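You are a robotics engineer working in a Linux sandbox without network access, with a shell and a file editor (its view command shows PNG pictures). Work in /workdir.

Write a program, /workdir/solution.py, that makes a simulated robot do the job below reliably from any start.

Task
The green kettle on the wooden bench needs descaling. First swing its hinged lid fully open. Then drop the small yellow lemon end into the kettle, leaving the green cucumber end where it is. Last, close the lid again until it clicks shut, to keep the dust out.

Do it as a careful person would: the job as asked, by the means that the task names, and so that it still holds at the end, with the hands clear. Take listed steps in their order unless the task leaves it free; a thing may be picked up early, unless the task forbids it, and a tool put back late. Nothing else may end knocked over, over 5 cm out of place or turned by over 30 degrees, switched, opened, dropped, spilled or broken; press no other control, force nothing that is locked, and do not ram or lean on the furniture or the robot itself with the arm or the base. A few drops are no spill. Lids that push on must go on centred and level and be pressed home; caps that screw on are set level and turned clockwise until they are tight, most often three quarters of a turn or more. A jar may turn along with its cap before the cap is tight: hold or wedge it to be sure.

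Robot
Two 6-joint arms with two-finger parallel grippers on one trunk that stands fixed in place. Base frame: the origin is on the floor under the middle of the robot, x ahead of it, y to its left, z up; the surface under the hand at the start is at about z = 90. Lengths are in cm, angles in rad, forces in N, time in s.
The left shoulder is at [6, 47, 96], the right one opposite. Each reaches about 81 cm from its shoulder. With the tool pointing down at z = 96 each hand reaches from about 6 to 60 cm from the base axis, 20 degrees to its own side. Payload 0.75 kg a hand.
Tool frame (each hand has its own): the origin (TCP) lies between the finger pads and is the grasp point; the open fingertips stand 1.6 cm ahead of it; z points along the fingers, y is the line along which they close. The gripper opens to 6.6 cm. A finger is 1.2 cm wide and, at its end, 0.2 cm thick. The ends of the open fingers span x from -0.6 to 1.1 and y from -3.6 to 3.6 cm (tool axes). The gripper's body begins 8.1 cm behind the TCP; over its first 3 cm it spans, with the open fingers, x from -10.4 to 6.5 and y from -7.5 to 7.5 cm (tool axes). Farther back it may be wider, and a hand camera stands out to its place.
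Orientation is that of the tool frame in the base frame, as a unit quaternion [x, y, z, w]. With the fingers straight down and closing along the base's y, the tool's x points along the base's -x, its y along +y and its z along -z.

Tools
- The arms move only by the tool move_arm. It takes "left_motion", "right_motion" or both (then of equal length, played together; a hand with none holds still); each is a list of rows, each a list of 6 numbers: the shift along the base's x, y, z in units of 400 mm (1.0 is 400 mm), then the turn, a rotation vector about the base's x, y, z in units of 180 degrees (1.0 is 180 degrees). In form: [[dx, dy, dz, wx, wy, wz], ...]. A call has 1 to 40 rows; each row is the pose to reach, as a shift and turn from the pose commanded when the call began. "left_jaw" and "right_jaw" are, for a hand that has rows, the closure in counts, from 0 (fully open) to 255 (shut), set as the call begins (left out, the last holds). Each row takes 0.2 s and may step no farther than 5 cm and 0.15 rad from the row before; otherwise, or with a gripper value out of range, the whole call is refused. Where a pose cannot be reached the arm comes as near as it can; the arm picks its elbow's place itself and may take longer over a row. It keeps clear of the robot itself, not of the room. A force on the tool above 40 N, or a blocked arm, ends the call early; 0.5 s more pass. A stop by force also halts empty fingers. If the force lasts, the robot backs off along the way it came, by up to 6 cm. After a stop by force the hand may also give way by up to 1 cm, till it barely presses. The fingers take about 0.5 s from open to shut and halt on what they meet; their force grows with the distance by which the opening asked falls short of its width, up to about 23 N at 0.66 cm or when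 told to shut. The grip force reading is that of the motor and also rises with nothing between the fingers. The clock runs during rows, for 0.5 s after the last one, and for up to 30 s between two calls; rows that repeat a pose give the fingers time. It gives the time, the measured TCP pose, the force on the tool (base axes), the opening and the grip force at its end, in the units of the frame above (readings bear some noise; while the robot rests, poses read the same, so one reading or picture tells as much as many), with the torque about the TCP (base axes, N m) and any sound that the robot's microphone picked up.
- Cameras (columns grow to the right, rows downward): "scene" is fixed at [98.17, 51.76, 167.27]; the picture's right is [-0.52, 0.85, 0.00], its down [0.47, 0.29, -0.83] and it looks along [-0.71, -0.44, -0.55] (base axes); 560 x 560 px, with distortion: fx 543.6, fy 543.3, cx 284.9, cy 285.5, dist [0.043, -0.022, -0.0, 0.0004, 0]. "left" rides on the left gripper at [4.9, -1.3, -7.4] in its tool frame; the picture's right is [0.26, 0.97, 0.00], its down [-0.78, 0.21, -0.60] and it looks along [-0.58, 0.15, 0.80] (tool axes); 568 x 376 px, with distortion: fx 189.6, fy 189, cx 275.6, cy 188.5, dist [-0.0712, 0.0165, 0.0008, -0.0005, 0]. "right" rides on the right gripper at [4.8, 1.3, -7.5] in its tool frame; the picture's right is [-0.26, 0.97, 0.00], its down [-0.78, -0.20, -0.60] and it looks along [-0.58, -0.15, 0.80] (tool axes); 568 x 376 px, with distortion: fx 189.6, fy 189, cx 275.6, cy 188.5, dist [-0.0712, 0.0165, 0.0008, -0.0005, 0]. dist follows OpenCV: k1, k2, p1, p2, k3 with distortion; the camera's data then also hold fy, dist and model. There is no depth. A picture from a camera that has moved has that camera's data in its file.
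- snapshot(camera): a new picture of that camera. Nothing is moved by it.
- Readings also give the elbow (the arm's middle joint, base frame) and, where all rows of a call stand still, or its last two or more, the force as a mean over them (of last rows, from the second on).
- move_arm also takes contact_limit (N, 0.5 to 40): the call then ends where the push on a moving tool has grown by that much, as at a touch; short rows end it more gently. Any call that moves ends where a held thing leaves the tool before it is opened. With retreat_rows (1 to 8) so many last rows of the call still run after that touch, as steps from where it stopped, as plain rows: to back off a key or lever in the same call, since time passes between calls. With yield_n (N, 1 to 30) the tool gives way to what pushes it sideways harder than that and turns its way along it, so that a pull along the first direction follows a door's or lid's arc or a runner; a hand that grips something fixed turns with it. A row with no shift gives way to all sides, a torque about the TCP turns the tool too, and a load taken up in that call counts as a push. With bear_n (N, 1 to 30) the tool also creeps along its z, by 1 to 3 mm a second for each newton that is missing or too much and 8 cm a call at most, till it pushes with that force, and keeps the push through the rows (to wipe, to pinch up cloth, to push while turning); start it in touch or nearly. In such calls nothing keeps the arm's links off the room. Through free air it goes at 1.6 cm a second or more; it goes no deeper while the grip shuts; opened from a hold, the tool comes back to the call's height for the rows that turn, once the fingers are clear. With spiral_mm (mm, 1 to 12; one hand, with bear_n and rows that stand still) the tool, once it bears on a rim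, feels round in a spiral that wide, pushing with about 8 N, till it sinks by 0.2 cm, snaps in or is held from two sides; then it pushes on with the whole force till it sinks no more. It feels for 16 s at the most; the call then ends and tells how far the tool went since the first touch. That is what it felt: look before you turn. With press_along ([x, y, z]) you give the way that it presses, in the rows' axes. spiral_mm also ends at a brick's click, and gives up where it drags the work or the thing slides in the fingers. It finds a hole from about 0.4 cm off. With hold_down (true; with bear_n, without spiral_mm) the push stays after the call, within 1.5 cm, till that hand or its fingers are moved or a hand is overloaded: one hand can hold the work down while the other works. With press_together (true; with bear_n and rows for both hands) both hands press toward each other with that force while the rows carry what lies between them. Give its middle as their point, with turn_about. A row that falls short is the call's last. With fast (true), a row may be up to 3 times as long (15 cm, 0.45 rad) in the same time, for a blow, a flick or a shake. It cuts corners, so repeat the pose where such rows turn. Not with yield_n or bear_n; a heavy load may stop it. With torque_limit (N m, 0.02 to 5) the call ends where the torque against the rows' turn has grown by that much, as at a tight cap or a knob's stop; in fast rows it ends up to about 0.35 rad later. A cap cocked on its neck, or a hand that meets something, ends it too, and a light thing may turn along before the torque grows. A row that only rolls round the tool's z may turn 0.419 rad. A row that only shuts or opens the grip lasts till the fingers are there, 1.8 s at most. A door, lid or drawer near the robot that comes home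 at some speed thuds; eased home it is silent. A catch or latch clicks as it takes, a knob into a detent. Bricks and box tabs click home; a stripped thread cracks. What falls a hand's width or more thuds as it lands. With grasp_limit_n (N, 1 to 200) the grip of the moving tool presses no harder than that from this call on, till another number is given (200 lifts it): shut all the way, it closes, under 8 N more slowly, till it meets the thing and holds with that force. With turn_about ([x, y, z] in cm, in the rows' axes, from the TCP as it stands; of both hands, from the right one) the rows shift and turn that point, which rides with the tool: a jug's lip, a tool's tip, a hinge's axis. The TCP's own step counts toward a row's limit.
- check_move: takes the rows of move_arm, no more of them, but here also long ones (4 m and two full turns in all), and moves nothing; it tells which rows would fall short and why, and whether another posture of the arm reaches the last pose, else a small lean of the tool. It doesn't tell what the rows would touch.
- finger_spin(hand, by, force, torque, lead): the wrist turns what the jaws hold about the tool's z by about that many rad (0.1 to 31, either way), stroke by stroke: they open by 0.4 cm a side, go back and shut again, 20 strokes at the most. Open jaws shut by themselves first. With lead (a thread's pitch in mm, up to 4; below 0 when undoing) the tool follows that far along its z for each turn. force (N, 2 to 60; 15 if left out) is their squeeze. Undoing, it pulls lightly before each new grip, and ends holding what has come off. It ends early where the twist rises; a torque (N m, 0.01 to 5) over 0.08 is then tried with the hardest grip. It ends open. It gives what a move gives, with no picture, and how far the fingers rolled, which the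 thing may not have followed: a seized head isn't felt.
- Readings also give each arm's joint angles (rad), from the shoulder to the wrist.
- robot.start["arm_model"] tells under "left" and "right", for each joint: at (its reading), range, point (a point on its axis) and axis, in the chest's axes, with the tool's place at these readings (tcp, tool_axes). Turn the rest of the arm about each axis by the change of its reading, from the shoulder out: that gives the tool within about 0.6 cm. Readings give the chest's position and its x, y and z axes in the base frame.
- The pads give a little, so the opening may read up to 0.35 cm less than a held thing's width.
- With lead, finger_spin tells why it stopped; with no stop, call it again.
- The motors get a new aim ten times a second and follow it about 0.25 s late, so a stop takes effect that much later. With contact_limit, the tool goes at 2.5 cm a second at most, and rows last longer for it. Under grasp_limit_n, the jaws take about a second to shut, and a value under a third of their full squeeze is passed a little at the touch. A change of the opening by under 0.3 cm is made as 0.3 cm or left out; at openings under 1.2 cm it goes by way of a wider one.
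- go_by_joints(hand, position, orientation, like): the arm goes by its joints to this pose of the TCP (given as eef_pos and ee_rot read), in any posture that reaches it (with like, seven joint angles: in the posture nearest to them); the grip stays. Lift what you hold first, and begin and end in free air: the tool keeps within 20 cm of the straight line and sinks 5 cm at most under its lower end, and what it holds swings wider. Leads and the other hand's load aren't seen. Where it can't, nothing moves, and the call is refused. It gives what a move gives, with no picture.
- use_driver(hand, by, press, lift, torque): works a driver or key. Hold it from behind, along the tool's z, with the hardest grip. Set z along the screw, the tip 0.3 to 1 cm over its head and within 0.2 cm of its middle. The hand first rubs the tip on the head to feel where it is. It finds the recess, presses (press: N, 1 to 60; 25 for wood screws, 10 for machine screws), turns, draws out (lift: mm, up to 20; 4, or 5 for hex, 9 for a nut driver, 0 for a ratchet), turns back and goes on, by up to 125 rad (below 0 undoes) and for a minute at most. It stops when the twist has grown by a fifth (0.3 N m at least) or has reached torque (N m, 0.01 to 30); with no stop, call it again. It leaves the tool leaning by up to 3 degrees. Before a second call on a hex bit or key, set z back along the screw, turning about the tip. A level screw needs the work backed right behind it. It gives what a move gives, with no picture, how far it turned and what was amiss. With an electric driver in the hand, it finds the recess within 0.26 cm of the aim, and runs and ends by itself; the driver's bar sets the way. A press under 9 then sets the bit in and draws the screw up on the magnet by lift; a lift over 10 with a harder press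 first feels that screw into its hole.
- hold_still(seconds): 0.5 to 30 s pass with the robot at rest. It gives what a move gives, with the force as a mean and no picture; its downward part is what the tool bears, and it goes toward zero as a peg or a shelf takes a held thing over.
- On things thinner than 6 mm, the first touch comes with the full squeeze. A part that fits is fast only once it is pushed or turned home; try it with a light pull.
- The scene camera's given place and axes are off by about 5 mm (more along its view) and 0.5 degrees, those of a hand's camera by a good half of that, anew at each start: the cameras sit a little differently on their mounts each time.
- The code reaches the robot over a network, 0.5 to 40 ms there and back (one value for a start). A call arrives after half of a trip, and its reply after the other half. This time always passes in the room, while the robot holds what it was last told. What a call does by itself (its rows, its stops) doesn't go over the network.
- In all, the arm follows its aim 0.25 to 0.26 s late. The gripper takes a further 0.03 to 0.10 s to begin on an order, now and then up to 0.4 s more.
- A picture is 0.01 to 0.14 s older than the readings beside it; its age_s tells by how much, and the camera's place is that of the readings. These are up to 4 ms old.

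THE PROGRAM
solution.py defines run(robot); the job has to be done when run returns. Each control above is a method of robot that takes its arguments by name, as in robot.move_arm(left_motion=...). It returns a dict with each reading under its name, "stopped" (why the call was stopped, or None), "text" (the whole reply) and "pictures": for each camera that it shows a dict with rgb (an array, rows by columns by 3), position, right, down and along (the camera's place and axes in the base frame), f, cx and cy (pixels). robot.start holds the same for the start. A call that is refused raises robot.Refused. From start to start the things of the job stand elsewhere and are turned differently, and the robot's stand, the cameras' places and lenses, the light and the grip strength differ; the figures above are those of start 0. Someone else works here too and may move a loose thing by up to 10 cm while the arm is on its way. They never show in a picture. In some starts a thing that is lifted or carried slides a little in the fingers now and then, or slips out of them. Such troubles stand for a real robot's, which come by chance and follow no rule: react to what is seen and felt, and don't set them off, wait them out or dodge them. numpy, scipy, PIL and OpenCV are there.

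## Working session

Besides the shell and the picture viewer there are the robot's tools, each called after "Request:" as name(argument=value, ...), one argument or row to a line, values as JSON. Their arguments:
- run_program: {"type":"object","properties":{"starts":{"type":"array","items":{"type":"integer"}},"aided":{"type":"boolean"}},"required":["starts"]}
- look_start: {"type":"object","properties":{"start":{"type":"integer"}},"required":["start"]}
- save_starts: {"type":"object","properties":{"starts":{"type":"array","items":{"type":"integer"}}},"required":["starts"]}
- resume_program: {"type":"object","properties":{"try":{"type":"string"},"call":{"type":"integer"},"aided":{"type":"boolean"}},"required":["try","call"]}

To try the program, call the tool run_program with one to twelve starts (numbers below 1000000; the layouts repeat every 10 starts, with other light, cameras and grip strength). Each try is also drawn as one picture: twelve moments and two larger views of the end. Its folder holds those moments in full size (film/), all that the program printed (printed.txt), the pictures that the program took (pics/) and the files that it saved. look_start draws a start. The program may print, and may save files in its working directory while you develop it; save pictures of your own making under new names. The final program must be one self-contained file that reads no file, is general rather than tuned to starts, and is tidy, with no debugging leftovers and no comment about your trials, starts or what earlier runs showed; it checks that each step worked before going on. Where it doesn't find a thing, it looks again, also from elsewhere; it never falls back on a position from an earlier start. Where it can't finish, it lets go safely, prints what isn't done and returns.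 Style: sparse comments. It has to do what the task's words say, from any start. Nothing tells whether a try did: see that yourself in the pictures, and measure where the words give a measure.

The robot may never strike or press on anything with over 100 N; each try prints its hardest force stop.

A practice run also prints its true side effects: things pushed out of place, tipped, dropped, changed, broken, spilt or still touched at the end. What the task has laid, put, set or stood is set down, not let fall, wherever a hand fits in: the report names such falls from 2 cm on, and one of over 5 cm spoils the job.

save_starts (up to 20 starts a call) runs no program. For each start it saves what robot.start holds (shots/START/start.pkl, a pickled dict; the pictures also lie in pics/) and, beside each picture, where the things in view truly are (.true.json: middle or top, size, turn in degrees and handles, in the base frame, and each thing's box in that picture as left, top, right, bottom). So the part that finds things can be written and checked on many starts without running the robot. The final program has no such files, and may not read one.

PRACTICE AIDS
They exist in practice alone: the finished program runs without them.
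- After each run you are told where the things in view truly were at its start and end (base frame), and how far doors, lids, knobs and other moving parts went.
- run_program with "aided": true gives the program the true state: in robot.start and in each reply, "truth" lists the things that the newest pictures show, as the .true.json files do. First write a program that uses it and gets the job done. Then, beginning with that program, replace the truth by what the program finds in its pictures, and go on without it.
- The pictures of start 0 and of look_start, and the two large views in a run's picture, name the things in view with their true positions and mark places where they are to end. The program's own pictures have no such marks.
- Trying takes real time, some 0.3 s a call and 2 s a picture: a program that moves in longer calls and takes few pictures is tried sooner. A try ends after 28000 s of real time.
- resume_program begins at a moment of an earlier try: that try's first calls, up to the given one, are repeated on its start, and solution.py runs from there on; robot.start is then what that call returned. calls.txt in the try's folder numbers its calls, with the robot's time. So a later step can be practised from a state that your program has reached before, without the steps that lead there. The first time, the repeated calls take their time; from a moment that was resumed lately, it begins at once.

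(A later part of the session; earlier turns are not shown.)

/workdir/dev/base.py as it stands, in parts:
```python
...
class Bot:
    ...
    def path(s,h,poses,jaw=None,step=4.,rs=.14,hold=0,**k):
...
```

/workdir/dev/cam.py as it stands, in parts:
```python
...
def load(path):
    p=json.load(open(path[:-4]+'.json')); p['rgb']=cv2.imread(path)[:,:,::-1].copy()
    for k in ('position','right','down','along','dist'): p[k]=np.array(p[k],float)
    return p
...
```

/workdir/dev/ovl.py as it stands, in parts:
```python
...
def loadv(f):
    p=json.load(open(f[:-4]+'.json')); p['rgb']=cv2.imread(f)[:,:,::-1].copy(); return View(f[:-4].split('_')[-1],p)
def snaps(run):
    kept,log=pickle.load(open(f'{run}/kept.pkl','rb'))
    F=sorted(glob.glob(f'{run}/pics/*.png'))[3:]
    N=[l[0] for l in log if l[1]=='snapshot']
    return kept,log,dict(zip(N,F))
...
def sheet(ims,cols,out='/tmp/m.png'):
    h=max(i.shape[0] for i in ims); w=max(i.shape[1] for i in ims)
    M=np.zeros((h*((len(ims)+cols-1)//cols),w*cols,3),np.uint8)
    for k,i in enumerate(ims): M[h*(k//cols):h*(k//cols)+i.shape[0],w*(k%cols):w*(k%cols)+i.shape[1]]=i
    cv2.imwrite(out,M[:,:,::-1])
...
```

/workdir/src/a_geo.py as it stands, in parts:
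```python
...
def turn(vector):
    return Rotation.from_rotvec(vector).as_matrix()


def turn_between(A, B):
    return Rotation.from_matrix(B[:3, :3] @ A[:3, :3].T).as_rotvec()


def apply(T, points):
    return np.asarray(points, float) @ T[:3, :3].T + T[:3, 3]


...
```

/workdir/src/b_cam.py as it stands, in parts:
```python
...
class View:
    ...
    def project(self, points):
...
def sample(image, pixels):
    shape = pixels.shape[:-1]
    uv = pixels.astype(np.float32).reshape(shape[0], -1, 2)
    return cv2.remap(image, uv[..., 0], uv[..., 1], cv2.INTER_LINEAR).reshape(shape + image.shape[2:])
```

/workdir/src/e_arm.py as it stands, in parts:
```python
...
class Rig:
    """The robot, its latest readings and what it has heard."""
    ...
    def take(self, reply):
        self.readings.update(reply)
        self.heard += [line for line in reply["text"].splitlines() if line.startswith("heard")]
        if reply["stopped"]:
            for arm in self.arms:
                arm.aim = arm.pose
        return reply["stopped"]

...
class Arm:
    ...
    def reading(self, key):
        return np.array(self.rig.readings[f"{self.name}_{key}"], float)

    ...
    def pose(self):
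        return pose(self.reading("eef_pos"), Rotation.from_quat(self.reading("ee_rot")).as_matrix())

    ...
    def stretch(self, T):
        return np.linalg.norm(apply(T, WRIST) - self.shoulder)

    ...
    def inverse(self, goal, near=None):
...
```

```bash
cd /workdir; tail -n +38 runs/015_start0/trace.txt | sed 's/; lem[^;]*;/;/' 
```

```text
#25 move r [ 45.38   0.92 113.27] F [-19. -11.  -4.] op 1.86  
#26 move r [ 48.02   1.11 115.56] F [-21. -14.  -6.] op 1.86  
  * swing 40 41.2 56.784815512584494
#27 snap scene lid 38.9; ket [49.4, -1.1, 99.8] 0.0
#28 move r [ 51.33   1.25 116.61] F [-27. -17.  -8.] op 1.86  
  * swing 65 67.1 58.44570816710693
#29 snap scene lid 63.0; ket [49.4, -1.1, 99.8] 0.0
#30 move r [ 53.57   1.32 116.56] F [-26. -16.  -7.] op 1.86  
  * swing 82.0 83.6 59.41218225317657
#31 snap scene lid 78.4; ket [49.4, -1.1, 99.8] 0.0
#32 move r [ 53.99   1.31 116.49] F [-24. -15.  -5.] op 1.86  
  * swing 85.0 86.7 59.50222139214371
#33 snap scene lid 81.3; ket [49.4, -1.1, 99.8] 0.0
#34 move r [ 54.25   1.35 116.41] F [-26. -18.  -8.] op 1.81  
  * swing 88.0 88.7 59.70556047134752
#35 snap scene lid 82.0; ket [49.4, -1.1, 99.8] 0.0
#36 move r [ 54.46   1.41 116.38] F [-29. -20.  -6.] op 1.73  
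  * swing 91.0 90.3 59.80060363581283
#37 snap scene lid 82.0; ket [49.4, -1.1, 99.8] 0.0
#38 move r [ 54.96   1.5  116.07] F [17. 10.  6.] op 0.0 stopped in row 5 (right hand): the held thing left the tool; the commanded pose is now the measured one 
  * swing 94.0 94.5 59.8356254515294
#39 snap scene lid 80.0; ket [49.4, -1.1, 99.8] 0.0
#40 move r [ 54.99   1.48 116.04] F [16.  9.  5.] op 5.64  
#41 move r [ 56.02  -9.58 115.65] F [28. 11.  2.] op 6.59  
#42 move l [ 39.9   -1.41 114.27] F [ 1. -1. -7.] op 0.0  
#43 move l [ 36.81  10.97 118.61] F [  9. -10.   4.] op 0.0  
#44 move r [ 39.8  -16.41 121.58] F [13.  3.  5.] op 6.59  
#45 move r [ 39.88 -16.34 121.34] F [13.  3.  7.] op 6.59  
#46 move r [ 40.03 -16.28 120.93] F [11.  4.  5.] op 6.59  
#47 snap right lid 82.0; ket [49.4, -1.1, 99.8] 0.0
  * see right 82.0 [ 46.91  -0.7  107.01] [-3.56 -1.55 -0.54] off [ 0.88 -0.48 -0.85] 0.71
  * lid angle 82.0
#48 move r [ 40.82 -16.76 119.46] F [14.  6.  7.] op 6.59  
#49 snap right lid 82.0; ket [49.4, -1.1, 99.8] 0.0
  * see right 82.0 [ 46.76  -0.51 106.95] [-3.76 -1.49 -0.53] off [-0.14  0.19 -0.06] 0.72
  * lid angle 82.0
#50 go_b l [ 34.94  10.23 114.55] F [-9.  8. -8.] op 0.0  
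#51 go_b l [ 36.02  10.54 114.75] F [-6. 10. -8.] op 0.0  
#52 snap left lid 82.0; ket [49.4, -1.1, 99.8] 0.0
  * see left 82.0 [ 45.79  -1.11 109.31] [ 0.69 -2.16 -2.75] off [-0.75  0.35 -0.26] 0.55
#53 move l [ 39.52  19.78 102.66] F [ 0. -2.  8.] op 6.59  
#54 snap left lid 82.0; ket [49.4, -1.1, 99.8] 0.0
  * lemon 15 [46.2  11.65 90.  ] [array([39.65, 35.67, 90.  ])]
#55 move l [42.3  16.48 97.45] F [-10.   7.  -0.] op 6.59  
#56 snap left lid 82.0; ket [49.4, -1.1, 99.8] 0.0
  * lemon 8 [46.55 11.15 89.5 ] [array([39.65, 35.67, 90.  ])]
#57 move l [44.45 13.5  93.73] F [-10.   8.   0.] op 6.59  
#58 snap left lid 82.0; ket [49.4, -1.1, 99.8] 0.0
  * lemon 3.5 [46.44 11.2  89.58] [array([39.65, 35.67, 90.  ])]
#59 move l [45.01 12.99 92.83] F [-9.  9.  1.] op 5.4  
#60 move l [45.88 11.76 91.93] F [-13.  12.  10.] op 5.37  
#61 move l [46.24 11.72 91.9 ] F [3. 2. 9.] op 2.59  
  * grasp [-0.77  0.17 -0.34] 2.59
#62 move l [43.79 14.4  94.16] F [11. -9. -5.] op 2.59  
#63 move l [ 37.7    7.39 113.68] F [-3.  5. -8.] op 2.59  
#64 snap right lid 82.0; ket [49.4, -1.1, 99.8] 0.0
  * see right 82.0 [ 46.8   -0.51 106.95] [-3.94 -1.58 -0.35] off [ 0.03  0.   -0.01] 0.73
#65 move l [ 43.87  -0.24 113.92] F [-14.  16. -12.] op 2.59  
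#66 move l [ 44.13  -0.27 111.64] F [ 13. -14.   8.] op 2.59  
#67 snap scene lid 82.0; ket [49.4, -1.1, 99.8] 0.0
#68 move l [ 44.08  -0.29 111.65] F [  9. -12.   6.] op 4.37  ['heard: thud']
#69 move l [ 35.18  10.62 116.  ] F [  9. -12.   6.] op 4.37  
#70 move r [ 41.13 -16.52 122.21] F [-12.  -6. -10.] op 6.59  
#71 move r [ 40.61 -16.4  119.83] F [4. 1. 7.] op 6.59  
#72 snap right lid 82.0; ket [49.4, -1.1, 99.8] 0.0
  * see right 82.0 [ 46.82  -0.6  107.05] [-3.72 -1.69 -0.5 ] off [ 0.02 -0.09  0.1 ] 0.74
#73 move r [ 44.8    4.11 120.18] F [-18. -18. -13.] op 6.59  
#74 move r [ 44.56   4.41 117.17] F [18. 16. 11.] op 6.59  
#75 snap right lid 82.0; ket [49.4, -1.1, 99.8] 0.0
  * inside 0.4534098868534483
#76 move r [ 41.29  -4.01 120.69] F [15. 14.  9.] op 6.59  
#77 move r [ 42.4   -4.41 121.77] F [14. 12. 10.] op 6.59  
#78 move r [ 39.57 -16.64 119.26] F [13.  7.  6.] op 6.59  
#79 move r [ 41.1  -16.67 122.4 ] F [-11.  -5.  -7.] op 6.59  
#80 move r [ 40.05 -16.67 119.67] F [3. 2. 7.] op 6.59  
#81 snap right lid 82.0; ket [49.4, -1.1, 99.8] 0.0
  * see right 82.0 [ 46.77  -0.61 107.02] [-3.52 -1.63 -0.6 ] off [-0.04 -0.01 -0.03] 0.72
  * lid angle 82.0
#82 move r [ 40.46 -16.74 119.7 ] F [-4. -3. -4.] op 6.59  
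#83 snap right lid 82.0; ket [49.4, -1.1, 99.8] 0.0
  * see right 82.0 [ 46.8   -0.56 107.  ] [-3.67 -1.66 -0.49] off [ 0.03  0.06 -0.02] 0.74
#84 move r [ 51.15 -12.5  118.39] F [-14.  -4.  -4.] op 6.59  
#85 move r [ 51.09 -12.44 115.99] F [4. 2. 5.] op 6.59  
#86 snap right lid 82.0; ket [49.4, -1.1, 99.8] 0.0
  * see right 82.0 [ 45.91  -0.11 106.84] [-4.09 -1.2   0.62] off [-0.89  0.45 -0.15] 0.68
#87 move r [ 50.53  -3.89 115.75] F [-20. -11.  -5.] op 6.59  
#88 move r [ 49.81  -3.74 114.25] F [-2. -0.  4.] op 6.59  
#89 move r [ 49.77  -3.65 115.14] F [-20.  -8.  -5.] op 6.59  
#90 snap scene lid 82.0; ket [49.4, -1.1, 99.8] 0.0
#91 move r [ 49.83  -3.65 115.25] F [-14.  -6.  -3.] op 3.21  
#92 snap scene lid 78.9; ket [49.4, -1.1, 99.8] 0.0
#93 move r [ 46.97  -4.09 112.14] F [19. 10.  0.] op 3.21  
#94 snap scene lid 32.2; ket [49.4, -1.1, 99.8] 0.0
#95 move r [ 45.47  -4.27 111.39] F [14.  6.  5.] op 3.13  
#96 snap scene lid 19.2; ket [49.4, -1.1, 99.8] 0.0
#97 move r [ 44.87  -5.86 110.82] F [11. 12. 10.] op 2.97  
#98 snap scene lid 13.5; ket [49.3, -1.4, 100.0] 0.0
#99 move r [ 44.84  -6.14 110.87] F [16. 14.  6.] op 3.08  
#100 snap scene lid 13.4; ket [49.3, -1.5, 100.1] 0.0
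#101 move r [ 45.45 -13.13 110.62] F [16.  8. -0.] op 3.21  
#102 move r [ 45.42 -13.87 110.97] F [12.  6. -1.] op 3.21  
#103 move r [ 38.73 -13.8  119.69] F [-0.  0. -9.] op 6.59  
#104 move r [ 41.05 -15.36 119.8 ] F [15.  6.  6.] op 6.59  
#105 move r [ 40.68 -15.76 119.77] F [14.  5.  8.] op 6.59  
#106 snap right lid 2.9; ket [49.5, -1.2, 99.8] -1.0
  * see right 3 [ 46.58  -0.92 107.51] [-3.46 -2.35 -0.08] off [ 0.67 -0.81  0.67] 0.64
#107 move r [ 44.37  -3.88 114.63] F [-13. -10.  -4.] op 6.59  
#108 move r [ 44.72  -5.68 114.78] F [16. 11.  4.] op 6.59  
#109 move r [ 43.69  -5.02 114.81] F [16. 11.  5.] op 6.59  
#110 snap right lid 2.9; ket [49.5, -1.2, 99.8] -1.0
  * see right 3 [ 46.31  -0.59 108.36] [-3.18 -2.39  1.35] off [-0.28  0.34  0.85] 0.54
#111 move r [ 43.9    0.6  114.01] F [-17. -13.  -8.] op 0.0  
#112 move r [ 45.05  -0.01 115.03] F [18. 13.  6.] op 0.0  
#113 move r [ 44.9   -0.54 112.9 ] F [17. 14.  5.] op 0.0  
#114 move r [ 44.99   1.14 112.78] F [-16. -14.  -7.] op 0.0  
#115 move r [ 45.     1.16 112.75] F [-10. -10.   2.] op 0.0  
#116 move r [ 44.99   1.18 112.68] F [-5. -6.  7.] op 0.0  
#117 move r [ 44.96   1.17 112.63] F [ 0. -3. 14.] op 0.0  
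#118 move r [ 44.86   1.18 112.41] F [-4. -4. 15.] op 0.0  ['heard: click']
  * press 24
#119 snap scene lid -0.0; ket [49.5, -1.2, 99.8] -1.0
#120 move r [ 46.03  -0.95 115.99] F [17. 14.  7.] op 0.0  
#121 move r [ 41.23  -5.99 116.35] F [15. 11.  4.] op 6.59  
#122 move r [ 44.15  -5.2  116.82] F [-12. -10.  -6.] op 6.59  
#123 move r [ 41.19  -5.81 116.17] F [14. 11.  4.] op 6.59  
#124 snap right lid -0.0; ket [49.5, -1.2, 99.8] -1.0
  * see right 0 [ 46.38  -0.68 108.3 ] [-3.05 -2.51  0.94] off [ 0.07 -0.1  -0.07] 0.55
  * final angle 0.0
#125 move r [ 36.68 -17.6  119.75] F [13.  7.  6.] op 6.59  
#126 move r [ 40.94 -18.29 119.88] F [-13.  -5.  -8.] op 6.59  
```

```bash
cd /workdir; head -n 110 runs/015_start2/trace.txt | tail -n +20
```

```text
  * see left 0 [ 46.33   4.05 109.97] [-1.56  0.08  0.31] off [0.17 0.12 0.06] 0.65
#15 move l [ 45.75   6.81 116.89] F [-15.   8.  -3.] op 6.59  
#16 snap left lid -0.0; lem [34.4, 18.2, 90.9] -87.0; ket [49.4, 4.0, 99.8] 0.0
  * see left 0 [ 46.37   4.13 109.79] [-1.17  0.37 -0.06] off [ 0.04  0.08 -0.18] 0.56
#17 move l [ 44.89   3.24 114.64] F [-16.  12.  -5.] op 3.79  
#18 move l [ 44.85   3.19 112.8 ] F [ 8. -2. 13.] op 3.77  
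#19 move l [ 45.03   3.29 112.86] F [-4.  3.  8.] op 1.81  
  * knob 9.0 [ 0.38 -0.12 -0.15] 1.81
#20 move l [ 45.03   3.29 112.89] F [-9.  6. -5.] op 1.79  
  * pull 10 0.2 1.79
#21 move l [ 45.05   3.29 112.96] F [-19.  10. -10.] op 1.81  
  * pull 12 0.7 1.81
#22 move l [ 45.17   3.32 113.28] F [ 5. -1. -3.] op 1.81  
  * pull 14 3.3 1.81
#23 move l [ 45.9    3.3  114.78] F [-19.  10.  -3.] op 1.79  
#24 move l [ 48.31   3.43 117.22] F [ 5. -3.  5.] op 1.79  
  * swing 40 41.2 56.480157166838794
#25 snap scene lid 40.1; lem [34.4, 18.2, 90.9] -87.0; ket [49.3, 4.1, 99.8] 1.0
#26 move l [ 51.58   3.54 118.4 ] F [-26.  12.  -5.] op 1.79  
  * swing 65 67.0 58.343774841961505
#27 snap scene lid 65.3; lem [34.4, 18.2, 90.9] -87.0; ket [49.3, 4.1, 99.8] 1.0
#28 move l [ 53.83   3.6  118.36] F [-26.  13.  -4.] op 1.78  
  * swing 82.0 83.6 59.277695993905446
#29 snap scene lid 81.5; lem [34.4, 18.2, 90.9] -87.0; ket [49.3, 4.1, 99.8] 1.0
#30 move l [ 54.    3.5 118.3] F [-30.  19.  -6.] op 1.79  
  * swing 85.0 84.9 59.42224936680628
#31 snap scene lid 82.0; lem [34.4, 18.2, 90.9] -87.0; ket [49.3, 4.0, 99.8] 1.0
#32 move l [ 54.11   3.46 118.31] F [12.  1.  6.] op 1.78  
  * swing 88.0 85.6 59.53362417523207
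#33 snap scene lid 82.0; lem [34.4, 18.2, 90.9] -87.0; ket [49.3, 4.0, 99.8] 1.0
#34 move l [ 54.39   3.21 117.93] F [ 8. -4.  4.] op 5.59  
#35 move l [ 57.24  13.65 114.68] F [31. -9.  1.] op 6.58  
#36 move r [ 39.79   3.43 113.12] F [-1.  1. -8.] op 0.0  
#37 move r [ 37.47  -7.88 115.94] F [10. 10.  4.] op 0.0  
#38 move l [ 40.24  20.91 121.53] F [15. -1.  6.] op 6.58  
#39 snap left lid 81.9; lem [34.4, 18.2, 90.9] -87.0; ket [49.2, 4.3, 99.8] 2.0
  * see left 82.0 [ 46.36   3.74 109.52] [-1.36  0.73  2.98] off [-0.01 -0.39 -0.27] 0.71
  * lid angle 82.0
#40 move r [ 41.3  -12.51 120.74] F [-9. -3. -5.] op 6.59  
#41 snap right lid 81.9; lem [34.4, 18.2, 90.9] -87.0; ket [49.2, 4.3, 99.8] 2.0
  * see right 82.0 [ 46.33   4.22 107.85] [-2.99 -4.66  5.19] off [-0.27  0.33 -1.  ] 0.68
  * lid angle 82.0
#42 go_b l [ 47.86  19.03 129.15] F [-2.  6. -4.] op 6.58  
#43 go_b l [ 35.18  14.37 113.66] F [ 2. -0. -9.] op 6.58  
#44 snap left lid 81.9; lem [34.4, 18.2, 90.9] -87.0; ket [49.2, 4.3, 99.8] 2.0
  * see left 82.0 [ 46.43   3.75 109.06] [-0.74  2.39  2.62] off [ 0.07  0.01 -0.46] 0.72
#45 move l [ 29.03  22.79 105.78] F [ 9. -9.  3.] op 6.58  
#46 snap left lid 81.9; lem [34.4, 18.2, 90.9] -87.0; ket [49.2, 4.3, 99.8] 2.0
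  * lemon 15 [34.13 17.74 90.  ] [array([39.54, 29.4 , 90.  ])]
#47 move l [31.43 20.53 99.34] F [-0.  0.  5.] op 6.58  
#48 snap left lid 81.9; lem [34.4, 18.2, 90.9] -87.0; ket [49.2, 4.3, 99.8] 2.0
  * lemon 8 [34.23 18.05 90.06] [array([39.51, 29.52, 90.  ])]
#49 move l [32.77 19.46 95.13] F [-0. -2.  7.] op 6.58  
#50 snap left lid 81.9; lem [34.4, 18.2, 90.9] -87.0; ket [49.2, 4.3, 99.8] 2.0
  * lemon 3.5 [34.35 18.17 90.03] [array([39.51, 29.52, 90.  ])]
#51 move l [33.27 19.14 93.77] F [-0. -3.  8.] op 5.38  
#52 move l [33.89 18.53 91.93] F [-2.  2. 10.] op 5.38  
#53 move l [33.71 18.26 91.89] F [-2. -2.  8.] op 2.67  
  * grasp [-0.12 -0.4  -0.04] 2.67
#54 move l [32.5  19.93 96.24] F [ 2. -3. -9.] op 2.65  
#55 move l [ 37.84  11.96 114.39] F [-9. 12. -8.] op 2.65  
#56 snap right lid 81.9; lem [38.5, 11.3, 113.6] -88.0; ket [49.2, 4.3, 99.8] 2.0
  * see right 82.0 [ 46.41   4.27 107.76] [-3.15 -4.62  5.49] off [ 0.07  0.05 -0.1 ] 0.68
#57 move l [ 44.76   4.5  113.55] F [-14.  14. -10.] op 2.65  
#58 move l [ 44.91   4.53 111.72] F [ 13. -14.   7.] op 2.65  
#59 snap scene lid 81.9; lem [45.6, 3.8, 111.0] -87.0; ket [49.2, 4.3, 99.8] 2.0
#60 move l [ 44.93   4.5  111.64] F [ 12. -13.   7.] op 4.45  ['heard: thud']
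#61 move l [ 35.32  14.77 115.92] F [ 10. -12.   6.] op 4.45  
#62 go_b l [ 36.71  16.78 115.46] F [-1. -1.  5.] op 4.45  
#63 go_b l [ 40.47  20.16 120.47] F [ 0. -1.  6.] op 4.45  
#64 snap left lid 81.9; lem [46.6, 2.7, 92.3] -85.0; ket [49.2, 4.3, 99.8] 2.0
  * see left 82.0 [ 46.38   3.78 109.62] [-1.77  1.12  3.26] off [-0.04  0.03  0.57] 0.67
#65 move l [ 44.99  -0.08 120.41] F [-14.  14.  -9.] op 4.45  
#66 snap left lid 81.9; lem [46.6, 2.7, 92.3] -85.0; ket [49.2, 4.3, 99.8] 2.0
  * inside 0.09363322335153723
#67 move l [ 42.49   8.86 123.69] F [ 16. -11.   9.] op 4.45  
#68 move l [ 43.35   2.44 119.97] F [-13.  12.  -8.] op 4.45  
#69 snap left lid 81.9; lem [46.6, 2.7, 92.3] -85.0; ket [49.2, 4.3, 99.8] 2.0
  * inside 0.0995090546154261
#70 move l [ 40.43  11.03 124.28] F [11. -8.  6.] op 4.45  
#71 snap scene lid 81.9; lem [46.6, 2.7, 92.3] -85.0; ket [49.2, 4.3, 99.8] 2.0
#72 snap left lid 81.9; lem [46.6, 2.7, 92.3] -85.0; ket [49.2, 4.3, 99.8] 2.0
#73 snap right lid 81.9; ket [49.2, 4.3, 99.8] 2.0
#74 move l [ 37.37  21.07 127.65] F [13. -6. 10.] op 4.45  
#75 go_b l [ 34.52  21.04 121.45] F [-10.   6. -13.] op 4.45  
#76 go_b l [ 33.54  23.9  119.57] F [ -8.   9. -14.] op 4.45  
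#77 snap left lid 81.9; ket [49.2, 4.3, 99.8] 2.0
#78 go_b r [ 36.   -15.34 116.74] F [ 1. -1. -9.] op 6.59  
#79 go_b r [ 34.06 -23.47 118.53] F [ 2.  0. -9.] op 6.59  
#80 snap right lid 81.9; ket [49.2, 4.3, 99.8] 2.0
#81 snap scene lid 81.9; ket [49.2, 4.3, 99.8] 2.0
```

```bash
cd /workdir; python3 - <<'E'
import sys; sys.path.insert(0,'/workdir/dev')
from ovl import *
ims=[]
for run,ns in (('runs/015_start2',(66,69)),('runs/015_start0',(75,))):
  kept,log,F=snaps(run)
  for n in ns:
    K=[k for k in kept if k[0]==n][0][2]
    v=loadv(F[n])
    g=np.arange(-9,9.01,.1); X,Y=np.meshgrid(g,g)
    P=apply(K,np.stack([X,Y,0*X+2.5],-1)); uv=v.project(P)
    im=sample(v.rgb,uv); y=im@np.array([.5,.5,-1])
    ims+= [v.rgb,cv2.resize(im,(376,376)),cv2.resize(np.dstack([np.clip(y*4+60,0,255).astype(np.uint8)]*3),(376,376))]
ims=[np.hstack(ims[i:i+3]) for i in range(0,9,3)]
sheet(ims,1)
E
```

```text
(no output)
```

View /tmp/m.png

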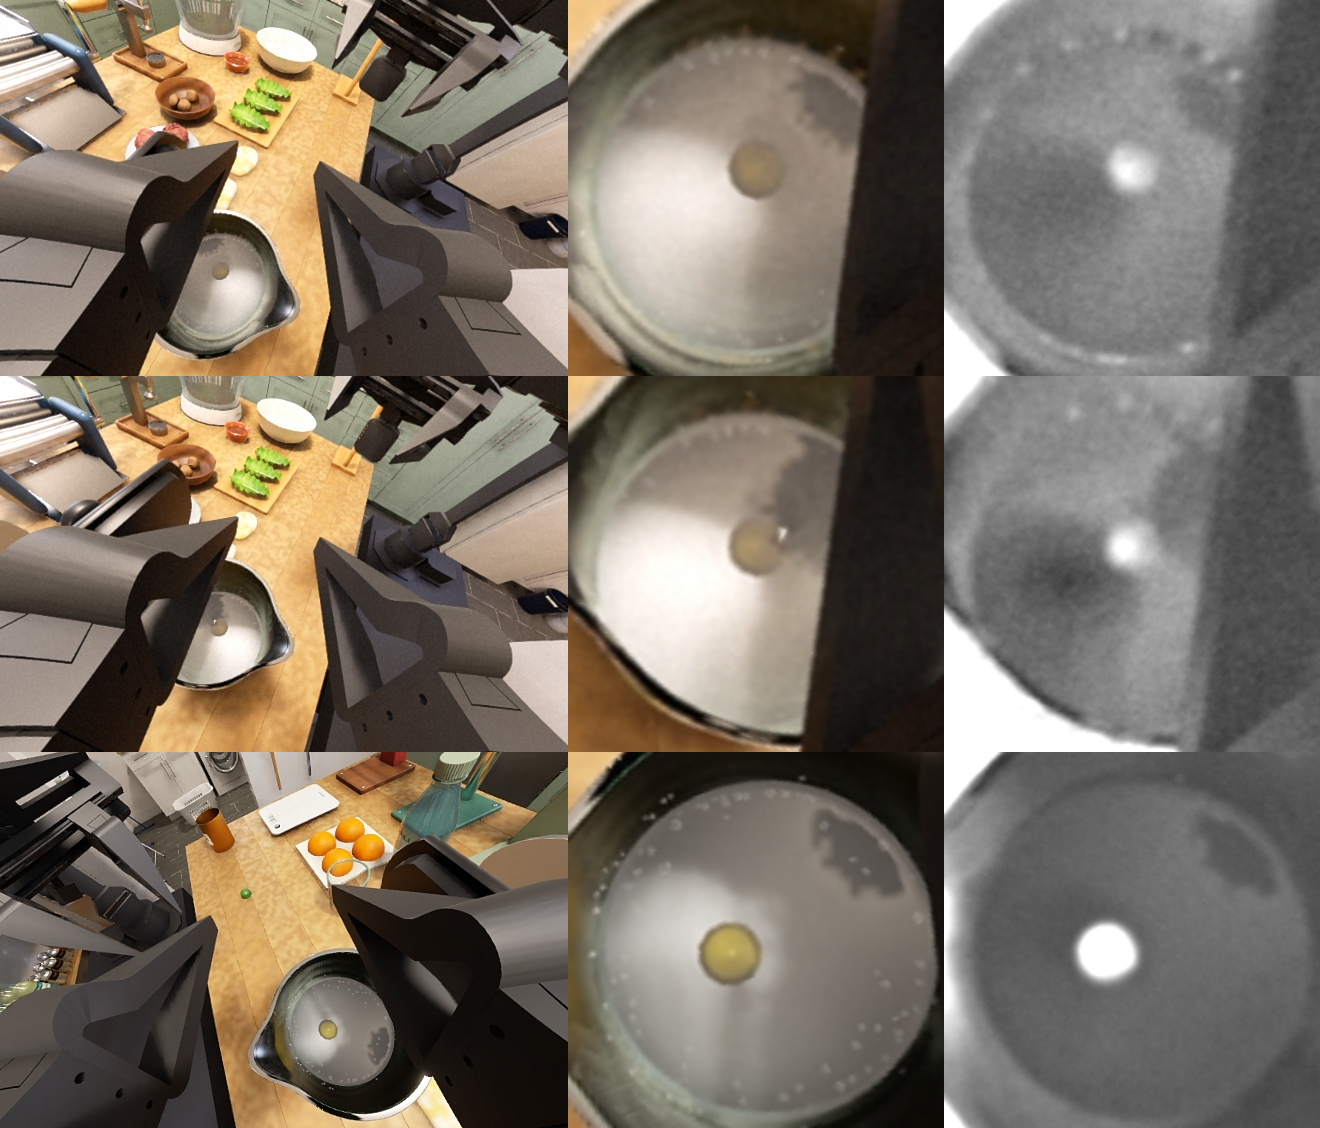

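```bash
cd /workdir; cat > dev/lag2.py <<'E'
import sys; sys.path.insert(0,'/workdir/dev')
from ovl import *
exec(open('/workdir/src/e_arm.py').read())
class R: pass
def rows(run):
    kept,log=pickle.load(open(f'{run}/kept.pkl','rb'))
    r=R(); r.start=pickle.load(open('/workdir/shots/0/start.pkl','rb')); 
    rig=Rig(r); out=[]
    first={}
    for n,k,a,rep in log:
        if k=='snapshot': continue
        name=a.get('hand') or ('left' if 'left_motion' in a else 'right'); arm=rig.arms[name=='right']
        before=arm.reading('joint angles')
        if k=='go_by_joints':
            arm.aim=pose(a['position'],Rotation.from_quat(a['orientation']).as_matrix()); path=None
        else:
            path=[pose(arm.aim[:3,3]+40*np.array(m[:3]),turn(np.pi*np.array(m[3:]))@arm.aim[:3,:3]) for m in a[name+'_motion']]
            arm.aim=path[-1]
        rig.take(rep)
        q=arm.reading('joint angles')
        if rep['stopped']: continue
        out.append((n,name,k,q,q-before,arm.inverse(arm.aim)-arm.inverse(arm.pose),arm.stretch(arm.pose),arm.pose,arm.reading('force'),arm))
    return out
if __name__=='__main__':
    np.set_printoptions(precision=0,suppress=True,formatter={'float':lambda x:f'{x:5.0f}'})
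    for n,name,k,q,d,lag,st,T,F,arm in rows(sys.argv[1]):
        if np.abs(d).max()>.01: print(f'{n:3d} {name[0]} {k[:2]} st {st:.0f} q',100*q[[1,3]],'d',1000*d[[0,1,3,4,5,6]],'lag',1000*lag[[0,1,3,4,5,6]])
E
python3 dev/lag2.py runs/015_start0
```

```text
  1 r go st 46 q [  -28   163] d [  119    59    47  -647  -957  -447] lag [    2    -2    -0    -4    -8    -2]
  2 r go st 45 q [  -22   168] d [  120    56    49  -653  -961  -452] lag [   -2    -2     2    34   -16   -33]
  3 r go st 44 q [  -16   173] d [  115    58    49  -649  -980  -449] lag [    3    -4     2     1    -3    -5]
  5 l go st 46 q [  -23   164] d [  208   105    50   578  -468   902] lag [    3    -1     1    10    -8     7]
  6 l go st 45 q [  -12   168] d [  208   110    49   586  -466   911] lag [    5    -5     4    14   -13     0]
  8 l mo st 50 q [   21   139] d [  240   326  -291   -52  -253    61] lag [    4    -5    -5    10    -5    -9]
 10 l mo st 49 q [   22   146] d [  142    14    70   -35  -142    19] lag [    4    -2    -3     1    -4     0]
 11 l mo st 47 q [   24   154] d [    0    17    82   152   -40  -178] lag [    4    -1    -1    12    -7   -13]
 13 r mo st 54 q [   43   113] d [    4   592  -602   215  -424  -204] lag [    1    -3   -25    10   -10     8]
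 15 r mo st 54 q [   52   111] d [  169    89   -17    28   188   -57] lag [    3    -7   -23     5     3     9]
 17 r mo st 55 q [   58   108] d [   64    56   -39    59    54   -25] lag [    1    -6   -19    10    -0     1]
 18 r mo st 54 q [   58   114] d [   -1     9    70    58     0  -108] lag [   -4     1     6   -12    -2    15]
 24 r mo st 54 q [   58   115] d [    0     0     0    26     0    21] lag [    5   -44   -20    30    -8   -18]
 25 r mo st 55 q [   61   106] d [  -10    29   -84     2   -16   252] lag [    1   -12    -8     8    -5     8]
 26 r mo st 57 q [   69    91] d [  -19    72  -155    47    16   504] lag [    1   -11   -14    12    -1    14]
 28 r mo st 58 q [   79    73] d [  -20   103  -182    28    47   499] lag [    1   -11   -18    10    -3    12]
 30 r mo st 59 q [   87    59] d [  -10    80  -138    -9    40   339] lag [    0   -12   -14     3     3    14]
 32 r mo st 60 q [   88    57] d [   -2    12   -19     0    13    56] lag [    3    -7   -22    15    -0    21]
 34 r mo st 60 q [   91    53] d [   -2    25   -40    -5    -2    66] lag [    4   -16    -8    11    10    20]
 36 r mo st 60 q [   91    51] d [    0     7   -16   -10     9    59] lag [    2    -9   -13     5    11    20]
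 41 r mo st 56 q [   70    96] d [ -190  -228   448   103  -223  -218] lag [   -0   -21     8     1    -1    -8]
 42 l mo st 49 q [   22   145] d [    0   -19  -101  -171    51   197] lag [    0   -31     3    11     1   -10]
 43 l mo st 43 q [  -14   176] d [ -204  -360   311    75   192  -115] lag [   -0   -18    16    10     1   -14]
 44 r mo st 46 q [  -12   160] d [   63  -808   639  -684   237 -1166] lag [    7   -26    67    40    63   -51]
 45 r mo st 46 q [  -12   161] d [    2    -2    12    10    16   -23] lag [    9   -26    71    46    66   -45]
 46 r mo st 46 q [  -12   163] d [    0     0    17    14    15   -12] lag [    8   -26    70    50    65   -49]
 48 r mo st 45 q [  -12   169] d [   -7    -5    58    21    56    -7] lag [    5   -22    59    49    58   -50]
 50 l go st 45 q [  -12   168] d [  143    28   -84  -569    49  -913] lag [    7    -1   -19   -14     3     3]
 51 l go st 47 q [   -9   157] d [  154    26  -103  -586    50  -911] lag [    3    -3   -15    -3     0    -3]
 53 l mo st 38 q [  -13   198] d [ -297   -37   409   351  -227  -484] lag [   -1    -0    -3    -0    -7     3]
 55 l mo st 39 q [    6   194] d [   35   191   -40    45  -155   -38] lag [    7    -6   -12    -9   -12    12]
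 57 l mo st 41 q [   22   187] d [   35   157   -70    19  -103   -10] lag [    1    -4   -14    12    -4    -8]
 59 l mo st 41 q [   26   185] d [    0    36   -21    13   -14    -7] lag [    0    -5   -13     6    -4    -5]
 60 l mo st 42 q [   31   181] d [    8    53   -44    15   -21   -18] lag [    4     8    -9    13   -10    -9]
 61 l mo st 42 q [   32   180] d [   -1     7    -3     9   -16   -10] lag [    6     3    -8    -2     7     7]
 62 l mo st 40 q [   19   189] d [  -16  -130    89   -58    82    52] lag [   -4   -38     1     7     2    -8]
 63 l mo st 49 q [    3   147] d [  248  -157  -428  -390   452   546] lag [   -0   -16   -18     7     1    -4]
 65 l mo st 56 q [   40    94] d [   -5   369  -522    19   137    -5] lag [   -1    -0   -26    -4     9     2]
 66 l mo st 56 q [   40   102] d [    0     0    72   -12   -55     9] lag [   -1   -33    -4     6    -5    -5]
 69 l mo st 47 q [  -10   154] d [    0  -499   527     4   -28     0] lag [   -2   -29    -4     1     2    -5]
 70 r mo st 46 q [  -12   160] d [   16     9   -91   -56    -2    16] lag [    7     1    57    53    59   -57]
 71 r mo st 45 q [  -12   167] d [    0     0    70    40     0    -3] lag [    6     1    65    55    60   -54]
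 73 r mo st 58 q [   48    78] d [  384   604  -890  -518    61   619] lag [    5   -19    81    26    91   -24]
 74 r mo st 57 q [   48    87] d [    0    -4    89    45    28   -40] lag [    4   -34    72    27    79   -25]
 76 r mo st 54 q [   21   113] d [ -105  -269   263    89  -141   -87] lag [   -2   -46    81    22    71   -26]
 77 r mo st 54 q [   19   114] d [   -3   -15     9   -26    70     8] lag [    1   -44    81    16    85   -17]
 78 r mo st 44 q [  -14   170] d [ -281  -332   553   408   -55  -497] lag [   -0   -23    66    53    54   -54]
 79 r mo st 46 q [  -14   163] d [    0     0   -62    11    65   -14] lag [    2     3    46    54    57   -54]
 80 r mo st 44 q [  -14   170] d [    0     0    61     5   -38    -5] lag [   10     2    59    49    50   -49]
 82 r mo st 44 q [  -14   170] d [    0     2     1    -2    21     2] lag [    9    -2    56    55    66   -55]
 84 r mo st 52 q [   39   125] d [  -84   527  -443   447  -274  -528] lag [    3     4    43    46    19   -55]
 85 r mo st 52 q [   41   130] d [    0    17    42     3   -13    -7] lag [    9     1    64    42    22   -56]
 87 r mo st 54 q [   51   112] d [  169   100  -173   -54   182    65] lag [    6    11    32    56    29   -54]
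 88 r mo st 54 q [   51   117] d [    4     5    44    28   -26   -45] lag [    4    15    38    55    13   -50]
 89 r mo st 54 q [   52   114] d [    0     4   -23    11   -11     0] lag [    0    10    28    53    19   -51]
 93 r mo st 50 q [   41   140] d [   28  -107   254    53    68  -588] lag [    4   -14    33    68     7   -67]
 95 r mo st 48 q [   37   151] d [   15   -43   115    85    16  -485] lag [    1    16    28    54    -3   -67]
 97 r mo st 47 q [   35   155] d [  -31   -18    42   -19   -63  -145] lag [   -8    30    46    42   -12   -75]
101 r mo st 45 q [   28   164] d [ -156   -66    81   -97  -152   234] lag [  -45   -26    89    73   -56  -121]
102 r mo st 45 q [   26   167] d [  -15   -16    29    35   -10   -77] lag [  -45   -15    75    77   -64  -123]
103 r mo st 47 q [   -6   158] d [  131  -321   -85  -527   159  1667] lag [  -35   -80   119    66    53  -106]
104 r mo st 46 q [   -8   163] d [  -35   -23    43    19   104   -65] lag [  -44   -74   126    83    49  -123]
105 r mo st 45 q [  -10   165] d [   -6   -19    21     1    -1   -13] lag [  -42   -73   122    80    51  -120]
107 r mo st 50 q [   22   141] d [  222   321  -235   -31   225   103] lag [  -18   -53   124   118    82  -148]
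108 r mo st 49 q [   17   147] d [  -23   -45    56    -5    22   -60] lag [  -25   -84   138   126    77  -164]
109 r mo st 48 q [   16   149] d [   21   -11    19    19    13   -26] lag [  -21   -84   133   121    68  -153]
111 r mo st 54 q [   38   116] d [   60   215  -328  -140  -170   232] lag [  -16   -76   164    86    94  -129]
112 r mo st 53 q [   33   122] d [    0   -44    62    14   124   -66] lag [  -16  -103   170   126    99  -166]
113 r mo st 51 q [   31   134] d [    0   -26   112    74    72  -107] lag [  -17   -89   152   145    88  -176]
114 r mo st 53 q [   39   119] d [   12    80  -145   -93  -100   129] lag [  -12   -63   156   111    94  -148]
120 r mo st 53 q [   32   122] d [  -30   -72    29    12    56    -5] lag [  -23  -106   175   132    94  -167]
121 r mo st 48 q [   13   149] d [  -73  -194   273   187  -125  -207] lag [  -33   -82   136    97    49  -137]
122 r mo st 50 q [   17   142] d [   17    42   -69   -79   115   123] lag [  -23   -56   138   128    81  -165]
123 r mo st 49 q [   14   148] d [  -12   -33    55    56  -124   -99] lag [  -31   -81   141   102    58  -143]
125 r mo st 44 q [  -13   169] d [ -269  -265   214    87  -358  -126] lag [  -58   -65   121    63    22  -116]
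126 r mo st 45 q [   -9   164] d [  -24    40   -52   -33   115    77] lag [  -49   -44   109    65    43  -112]
```

```bash
cd /workdir; cat > /tmp/t.py <<'E'
import sys; sys.path.insert(0,'/workdir/dev')
from lag2 import *
np.set_printoptions(precision=2,suppress=True,linewidth=200)
kept,log=pickle.load(open('runs/015_start0/kept.pkl','rb'))
r=R(); r.start=pickle.load(open('/workdir/shots/0/start.pkl','rb')); rig=Rig(r)
for n,k,a,rep in log:
    if k=='snapshot': continue
    name=a.get('hand') or ('left' if 'left_motion' in a else 'right'); arm=rig.arms[name=='right']
    if k=='go_by_joints': arm.aim=pose(a['position'],Rotation.from_quat(a['orientation']).as_matrix())
    else:
        m=a[name+'_motion'][-1]; arm.aim=pose(arm.aim[:3,3]+40*np.array(m[:3]),turn(np.pi*np.array(m[3:]))@arm.aim[:3,:3])
    rig.take(rep); A=rig.arms[1]
    if 34<=n<=48 or 84<=n<=105: print(n,name,len(a.get(name+'_motion',[])),rep['t'],'aim',A.aim[:3,3],(A.aim-A.pose)[:3,3],np.degrees(turn_between(A.pose,A.aim)),A.reading('joint angles'))
    if n in (38,44): print(rep['text'][:400]); print(np.array(a['right_motion'])*[40,40,40,180,180,180])
print(r.start['arm_model']['right']['range'])
E
python3 /tmp/t.py
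```

```text
34 right 5 47.1 aim [ 53.92   1.31 117.99] [-0.33 -0.04  1.58] [ 1.23  0.34 -0.11] [ 0.53  0.91  0.    0.53 -1.5  -1.09 -0.02]
36 right 5 48.7 aim [ 54.34   1.34 117.62] [-0.12 -0.07  1.24] [ 0.93  0.24 -0.35] [ 0.53  0.91  0.    0.51 -1.51 -1.08  0.04]
38 right 5 50.6 aim [ 54.96   1.5  116.07] [0. 0. 0.] [0. 0. 0.] [ 0.53  0.92  0.    0.51 -1.5  -1.06  0.11]
t: 50.6
left_eef_pos: [39.91, -1.35, 110.31]
left_ee_rot: [0.636, -0.52, 0.455, 0.344]
left_force: [-2.9, 1.2, -0.6]
left_mean force: [2.88, -1.92, 29.68]
left_ft_torque: [0.06, -0.18, 0.23]
left_opening: 0.0
left_grip_force: 17.4
left_joint angles: [0.796, 0.239, 0.0, 1.548, 1.232, 0.532, 1.714]
left_elbow: [14.98, 37.8, 123.68]
right_eef_pos: [54.96, 1.5, 116.07]
right_ee_rot: [-0.661, -0.004, 0
[[ 0.09 -0.02  0.09  0.44  1.24  0.25]
 [ 0.37 -0.04  0.1   0.63  3.4  -0.01]
 [ 0.37 -0.04  0.1   0.63  3.4  -0.01]
 [ 0.37 -0.04  0.1   0.63  3.4  -0.01]
 [ 0.37 -0.04  0.1   0.63  3.4  -0.01]]
40 right 5 52.6 aim [ 54.96   1.5  116.07] [-0.03  0.02  0.03] [-0.09  0.07  0.09] [ 0.53  0.92  0.    0.51 -1.5  -1.06  0.1 ]
41 right 11 55.3 aim [ 55.61  -9.73 116.6 ] [-0.41 -0.15  0.95] [ 0.3  -1.1  -0.01] [ 0.34  0.69  0.    0.96 -1.4  -1.29 -0.12]
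42 left 5 56.9 aim [ 55.61  -9.73 116.6 ] [-0.39 -0.13  0.94] [ 0.3  -1.1  -0.01] [ 0.34  0.69  0.    0.96 -1.4  -1.29 -0.12]
43 left 7 58.8 aim [ 55.61  -9.73 116.6 ] [-0.37 -0.11  0.91] [ 0.21 -1.1  -0.01] [ 0.34  0.69  0.    0.96 -1.4  -1.29 -0.12]
44 right 17 62.8 aim [ 39.68 -16.43 120.93] [-0.12 -0.02 -0.65] [ 1.39 -1.09 -1.55] [ 0.4  -0.12  0.    1.6  -2.08 -1.05 -1.28]
t: 62.8
left_eef_pos: [36.77, 11.01, 118.59]
left_ee_rot: [0.625, -0.522, 0.468, 0.344]
left_force: [9.3, -8.5, 2.1]
left_mean force: [8.44, -8.05, 2.32]
left_ft_torque: [0.03, -0.14, 0.34]
left_opening: 0.0
left_grip_force: 18.5
left_joint angles: [0.592, -0.141, 0.0, 1.759, 1.141, 0.777, 1.791]
left_elbow: [7.39, 46.11, 126.49]
right_eef_pos: [39.8, -16.41, 121.58]
right_ee_rot: [0.63, 0.54, 0.4
[[ -1.21  -0.52   0.47  -2.24  -6.25   0.01]
 [ -2.26  -0.96   0.74  -4.36 -12.32  -0.13]
 [ -3.32  -1.41   1.01  -6.48 -18.38  -0.28]
 [ -4.28  -1.85   1.28  -8.67 -24.44  -0.68]
 [ -5.34  -2.29   1.55 -10.8  -30.51  -0.82]
 [ -6.4   -2.74   1.83 -12.93 -36.58  -0.97]
 [ -7.54  -3.08   2.1  -15.   -42.67  -0.98]
 [ -8.59  -3.53   2.38 -17.11 -48.74  -1.13]
 [ -9.64  -3.98   2.66 -19.23 -54.82  -1.28]
 [-10.69  -4.43   2.93 -21.34 -60.89  -1.43]
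 [-11.74  -4.88   3.21 -23.45 -66.96  -1.58]
 [-12.79  -5.33   3.49 -25.57 -73.04  -1.74]
 [-13.84  -5.79   3.77 -27.68 -79.11  -1.9 ]
 [-14.89  -6.24   4.05 -29.78 -85.18  -2.06]
 [-15.93  -6.69   4.33 -31.89 -91.25  -2.22]
 [-15.93  -6.69   4.33 -31.89 -91.25  -2.22]
 [-15.93  -6.69   4.33 -31.89 -91.25  -2.22]]
45 right 3 63.9 aim [ 39.72 -16.29 120.62] [-0.16  0.05 -0.72] [ 1.7  -0.46 -1.81] [ 0.4  -0.12  0.    1.61 -2.07 -1.03 -1.31]
46 right 3 65.1 aim [ 39.91 -16.28 120.24] [-0.12  0.   -0.69] [ 1.74 -0.54 -1.83] [ 0.4  -0.12  0.    1.63 -2.06 -1.02 -1.32]
48 right 3 67.0 aim [ 40.77 -16.86 118.95] [-0.05 -0.1  -0.51] [ 1.51 -0.85 -1.75] [ 0.39 -0.12  0.    1.69 -2.04 -0.96 -1.32]
84 right 7 114.7 aim [ 51.44 -12.37 117.43] [ 0.29  0.13 -0.96] [ 1.46  0.2  -1.07] [ 0.32  0.39  0.    1.25 -1.59 -1.22 -1.85]
85 right 3 115.8 aim [ 51.   -12.14 114.34] [-0.09  0.3  -1.65] [ 0.84  1.   -0.96] [ 0.32  0.41  0.    1.29 -1.59 -1.24 -1.86]
87 right 8 118.4 aim [ 50.97  -3.53 114.7 ] [ 0.44  0.36 -1.05] [ 1.43  0.48 -1.32] [ 0.48  0.51  0.    1.12 -1.64 -1.05 -1.8 ]
88 right 3 119.5 aim [ 50.07  -3.49 112.81] [ 0.26  0.25 -1.44] [ 1.25  1.25 -0.75] [ 0.49  0.51  0.    1.17 -1.61 -1.08 -1.84]
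89 right 3 120.7 aim [ 50.28  -3.55 114.35] [ 0.51  0.1  -0.79] [ 1.55  0.33 -1.24] [ 0.49  0.52  0.    1.14 -1.6  -1.09 -1.84]
91 right 5 122.5 aim [ 50.28  -3.55 114.35] [ 0.45  0.1  -0.9 ] [ 1.31  0.45 -1.15] [ 0.49  0.52  0.    1.14 -1.6  -1.09 -1.84]
93 right 13 125.7 aim [ 46.77  -4.12 112.68] [-0.2  -0.03  0.54] [ 2.49 -0.99 -0.82] [ 0.52  0.41  0.    1.4  -1.55 -1.02 -2.43]
95 right 11 128.5 aim [ 45.63  -4.22 110.27] [ 0.16  0.05 -1.12] [ 1.15 -0.14 -0.54] [ 0.53  0.37  0.    1.51 -1.46 -1.01 -2.92]
97 right 7 130.5 aim [ 45.11  -6.19 108.21] [ 0.24 -0.33 -2.61] [ 0.1   0.67 -0.34] [ 0.5   0.35  0.    1.55 -1.48 -1.07 -3.06]
99 right 7 131.5 aim [ 44.89  -8.64 109.79] [ 0.05 -2.5  -1.08] [ 2.82 -1.13 -0.37] [ 0.5   0.34  0.    1.56 -1.48 -1.07 -3.06]
101 right 5 133.1 aim [ 44.93 -15.2  110.5 ] [-0.52 -2.07 -0.12] [ 3.78 -1.92 -0.5 ] [ 0.34  0.28  0.    1.64 -1.58 -1.22 -2.83]
102 right 3 134.2 aim [ 45.11 -15.86 110.97] [-0.31 -1.99  0.  ] [ 4.22 -2.3  -0.41] [ 0.33  0.26  0.    1.67 -1.55 -1.23 -2.91]
103 right 13 137.4 aim [ 38.19 -15.67 119.62] [-0.54 -1.87 -0.07] [ 2.29 -3.14 -2.31] [ 0.46 -0.06  0.    1.58 -2.07 -1.07 -1.24]
104 right 4 138.7 aim [ 40.69 -17.53 119.26] [-0.36 -2.17 -0.54] [ 1.88 -2.89 -2.59] [ 0.42 -0.08  0.    1.63 -2.05 -0.97 -1.31]
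105 right 3 139.8 aim [ 40.32 -17.86 119.28] [-0.36 -2.1  -0.49] [ 1.85 -2.97 -2.65] [ 0.41 -0.1   0.    1.65 -2.05 -0.97 -1.32]
[[-3.05433, 3.05433], [-1.81514, 1.22173], [0.0, 0.0], [0.03491, 3.10669], [-3.05433, 3.05433], [-1.8326, 2.19911], [-3.05433, 3.05433]]
```

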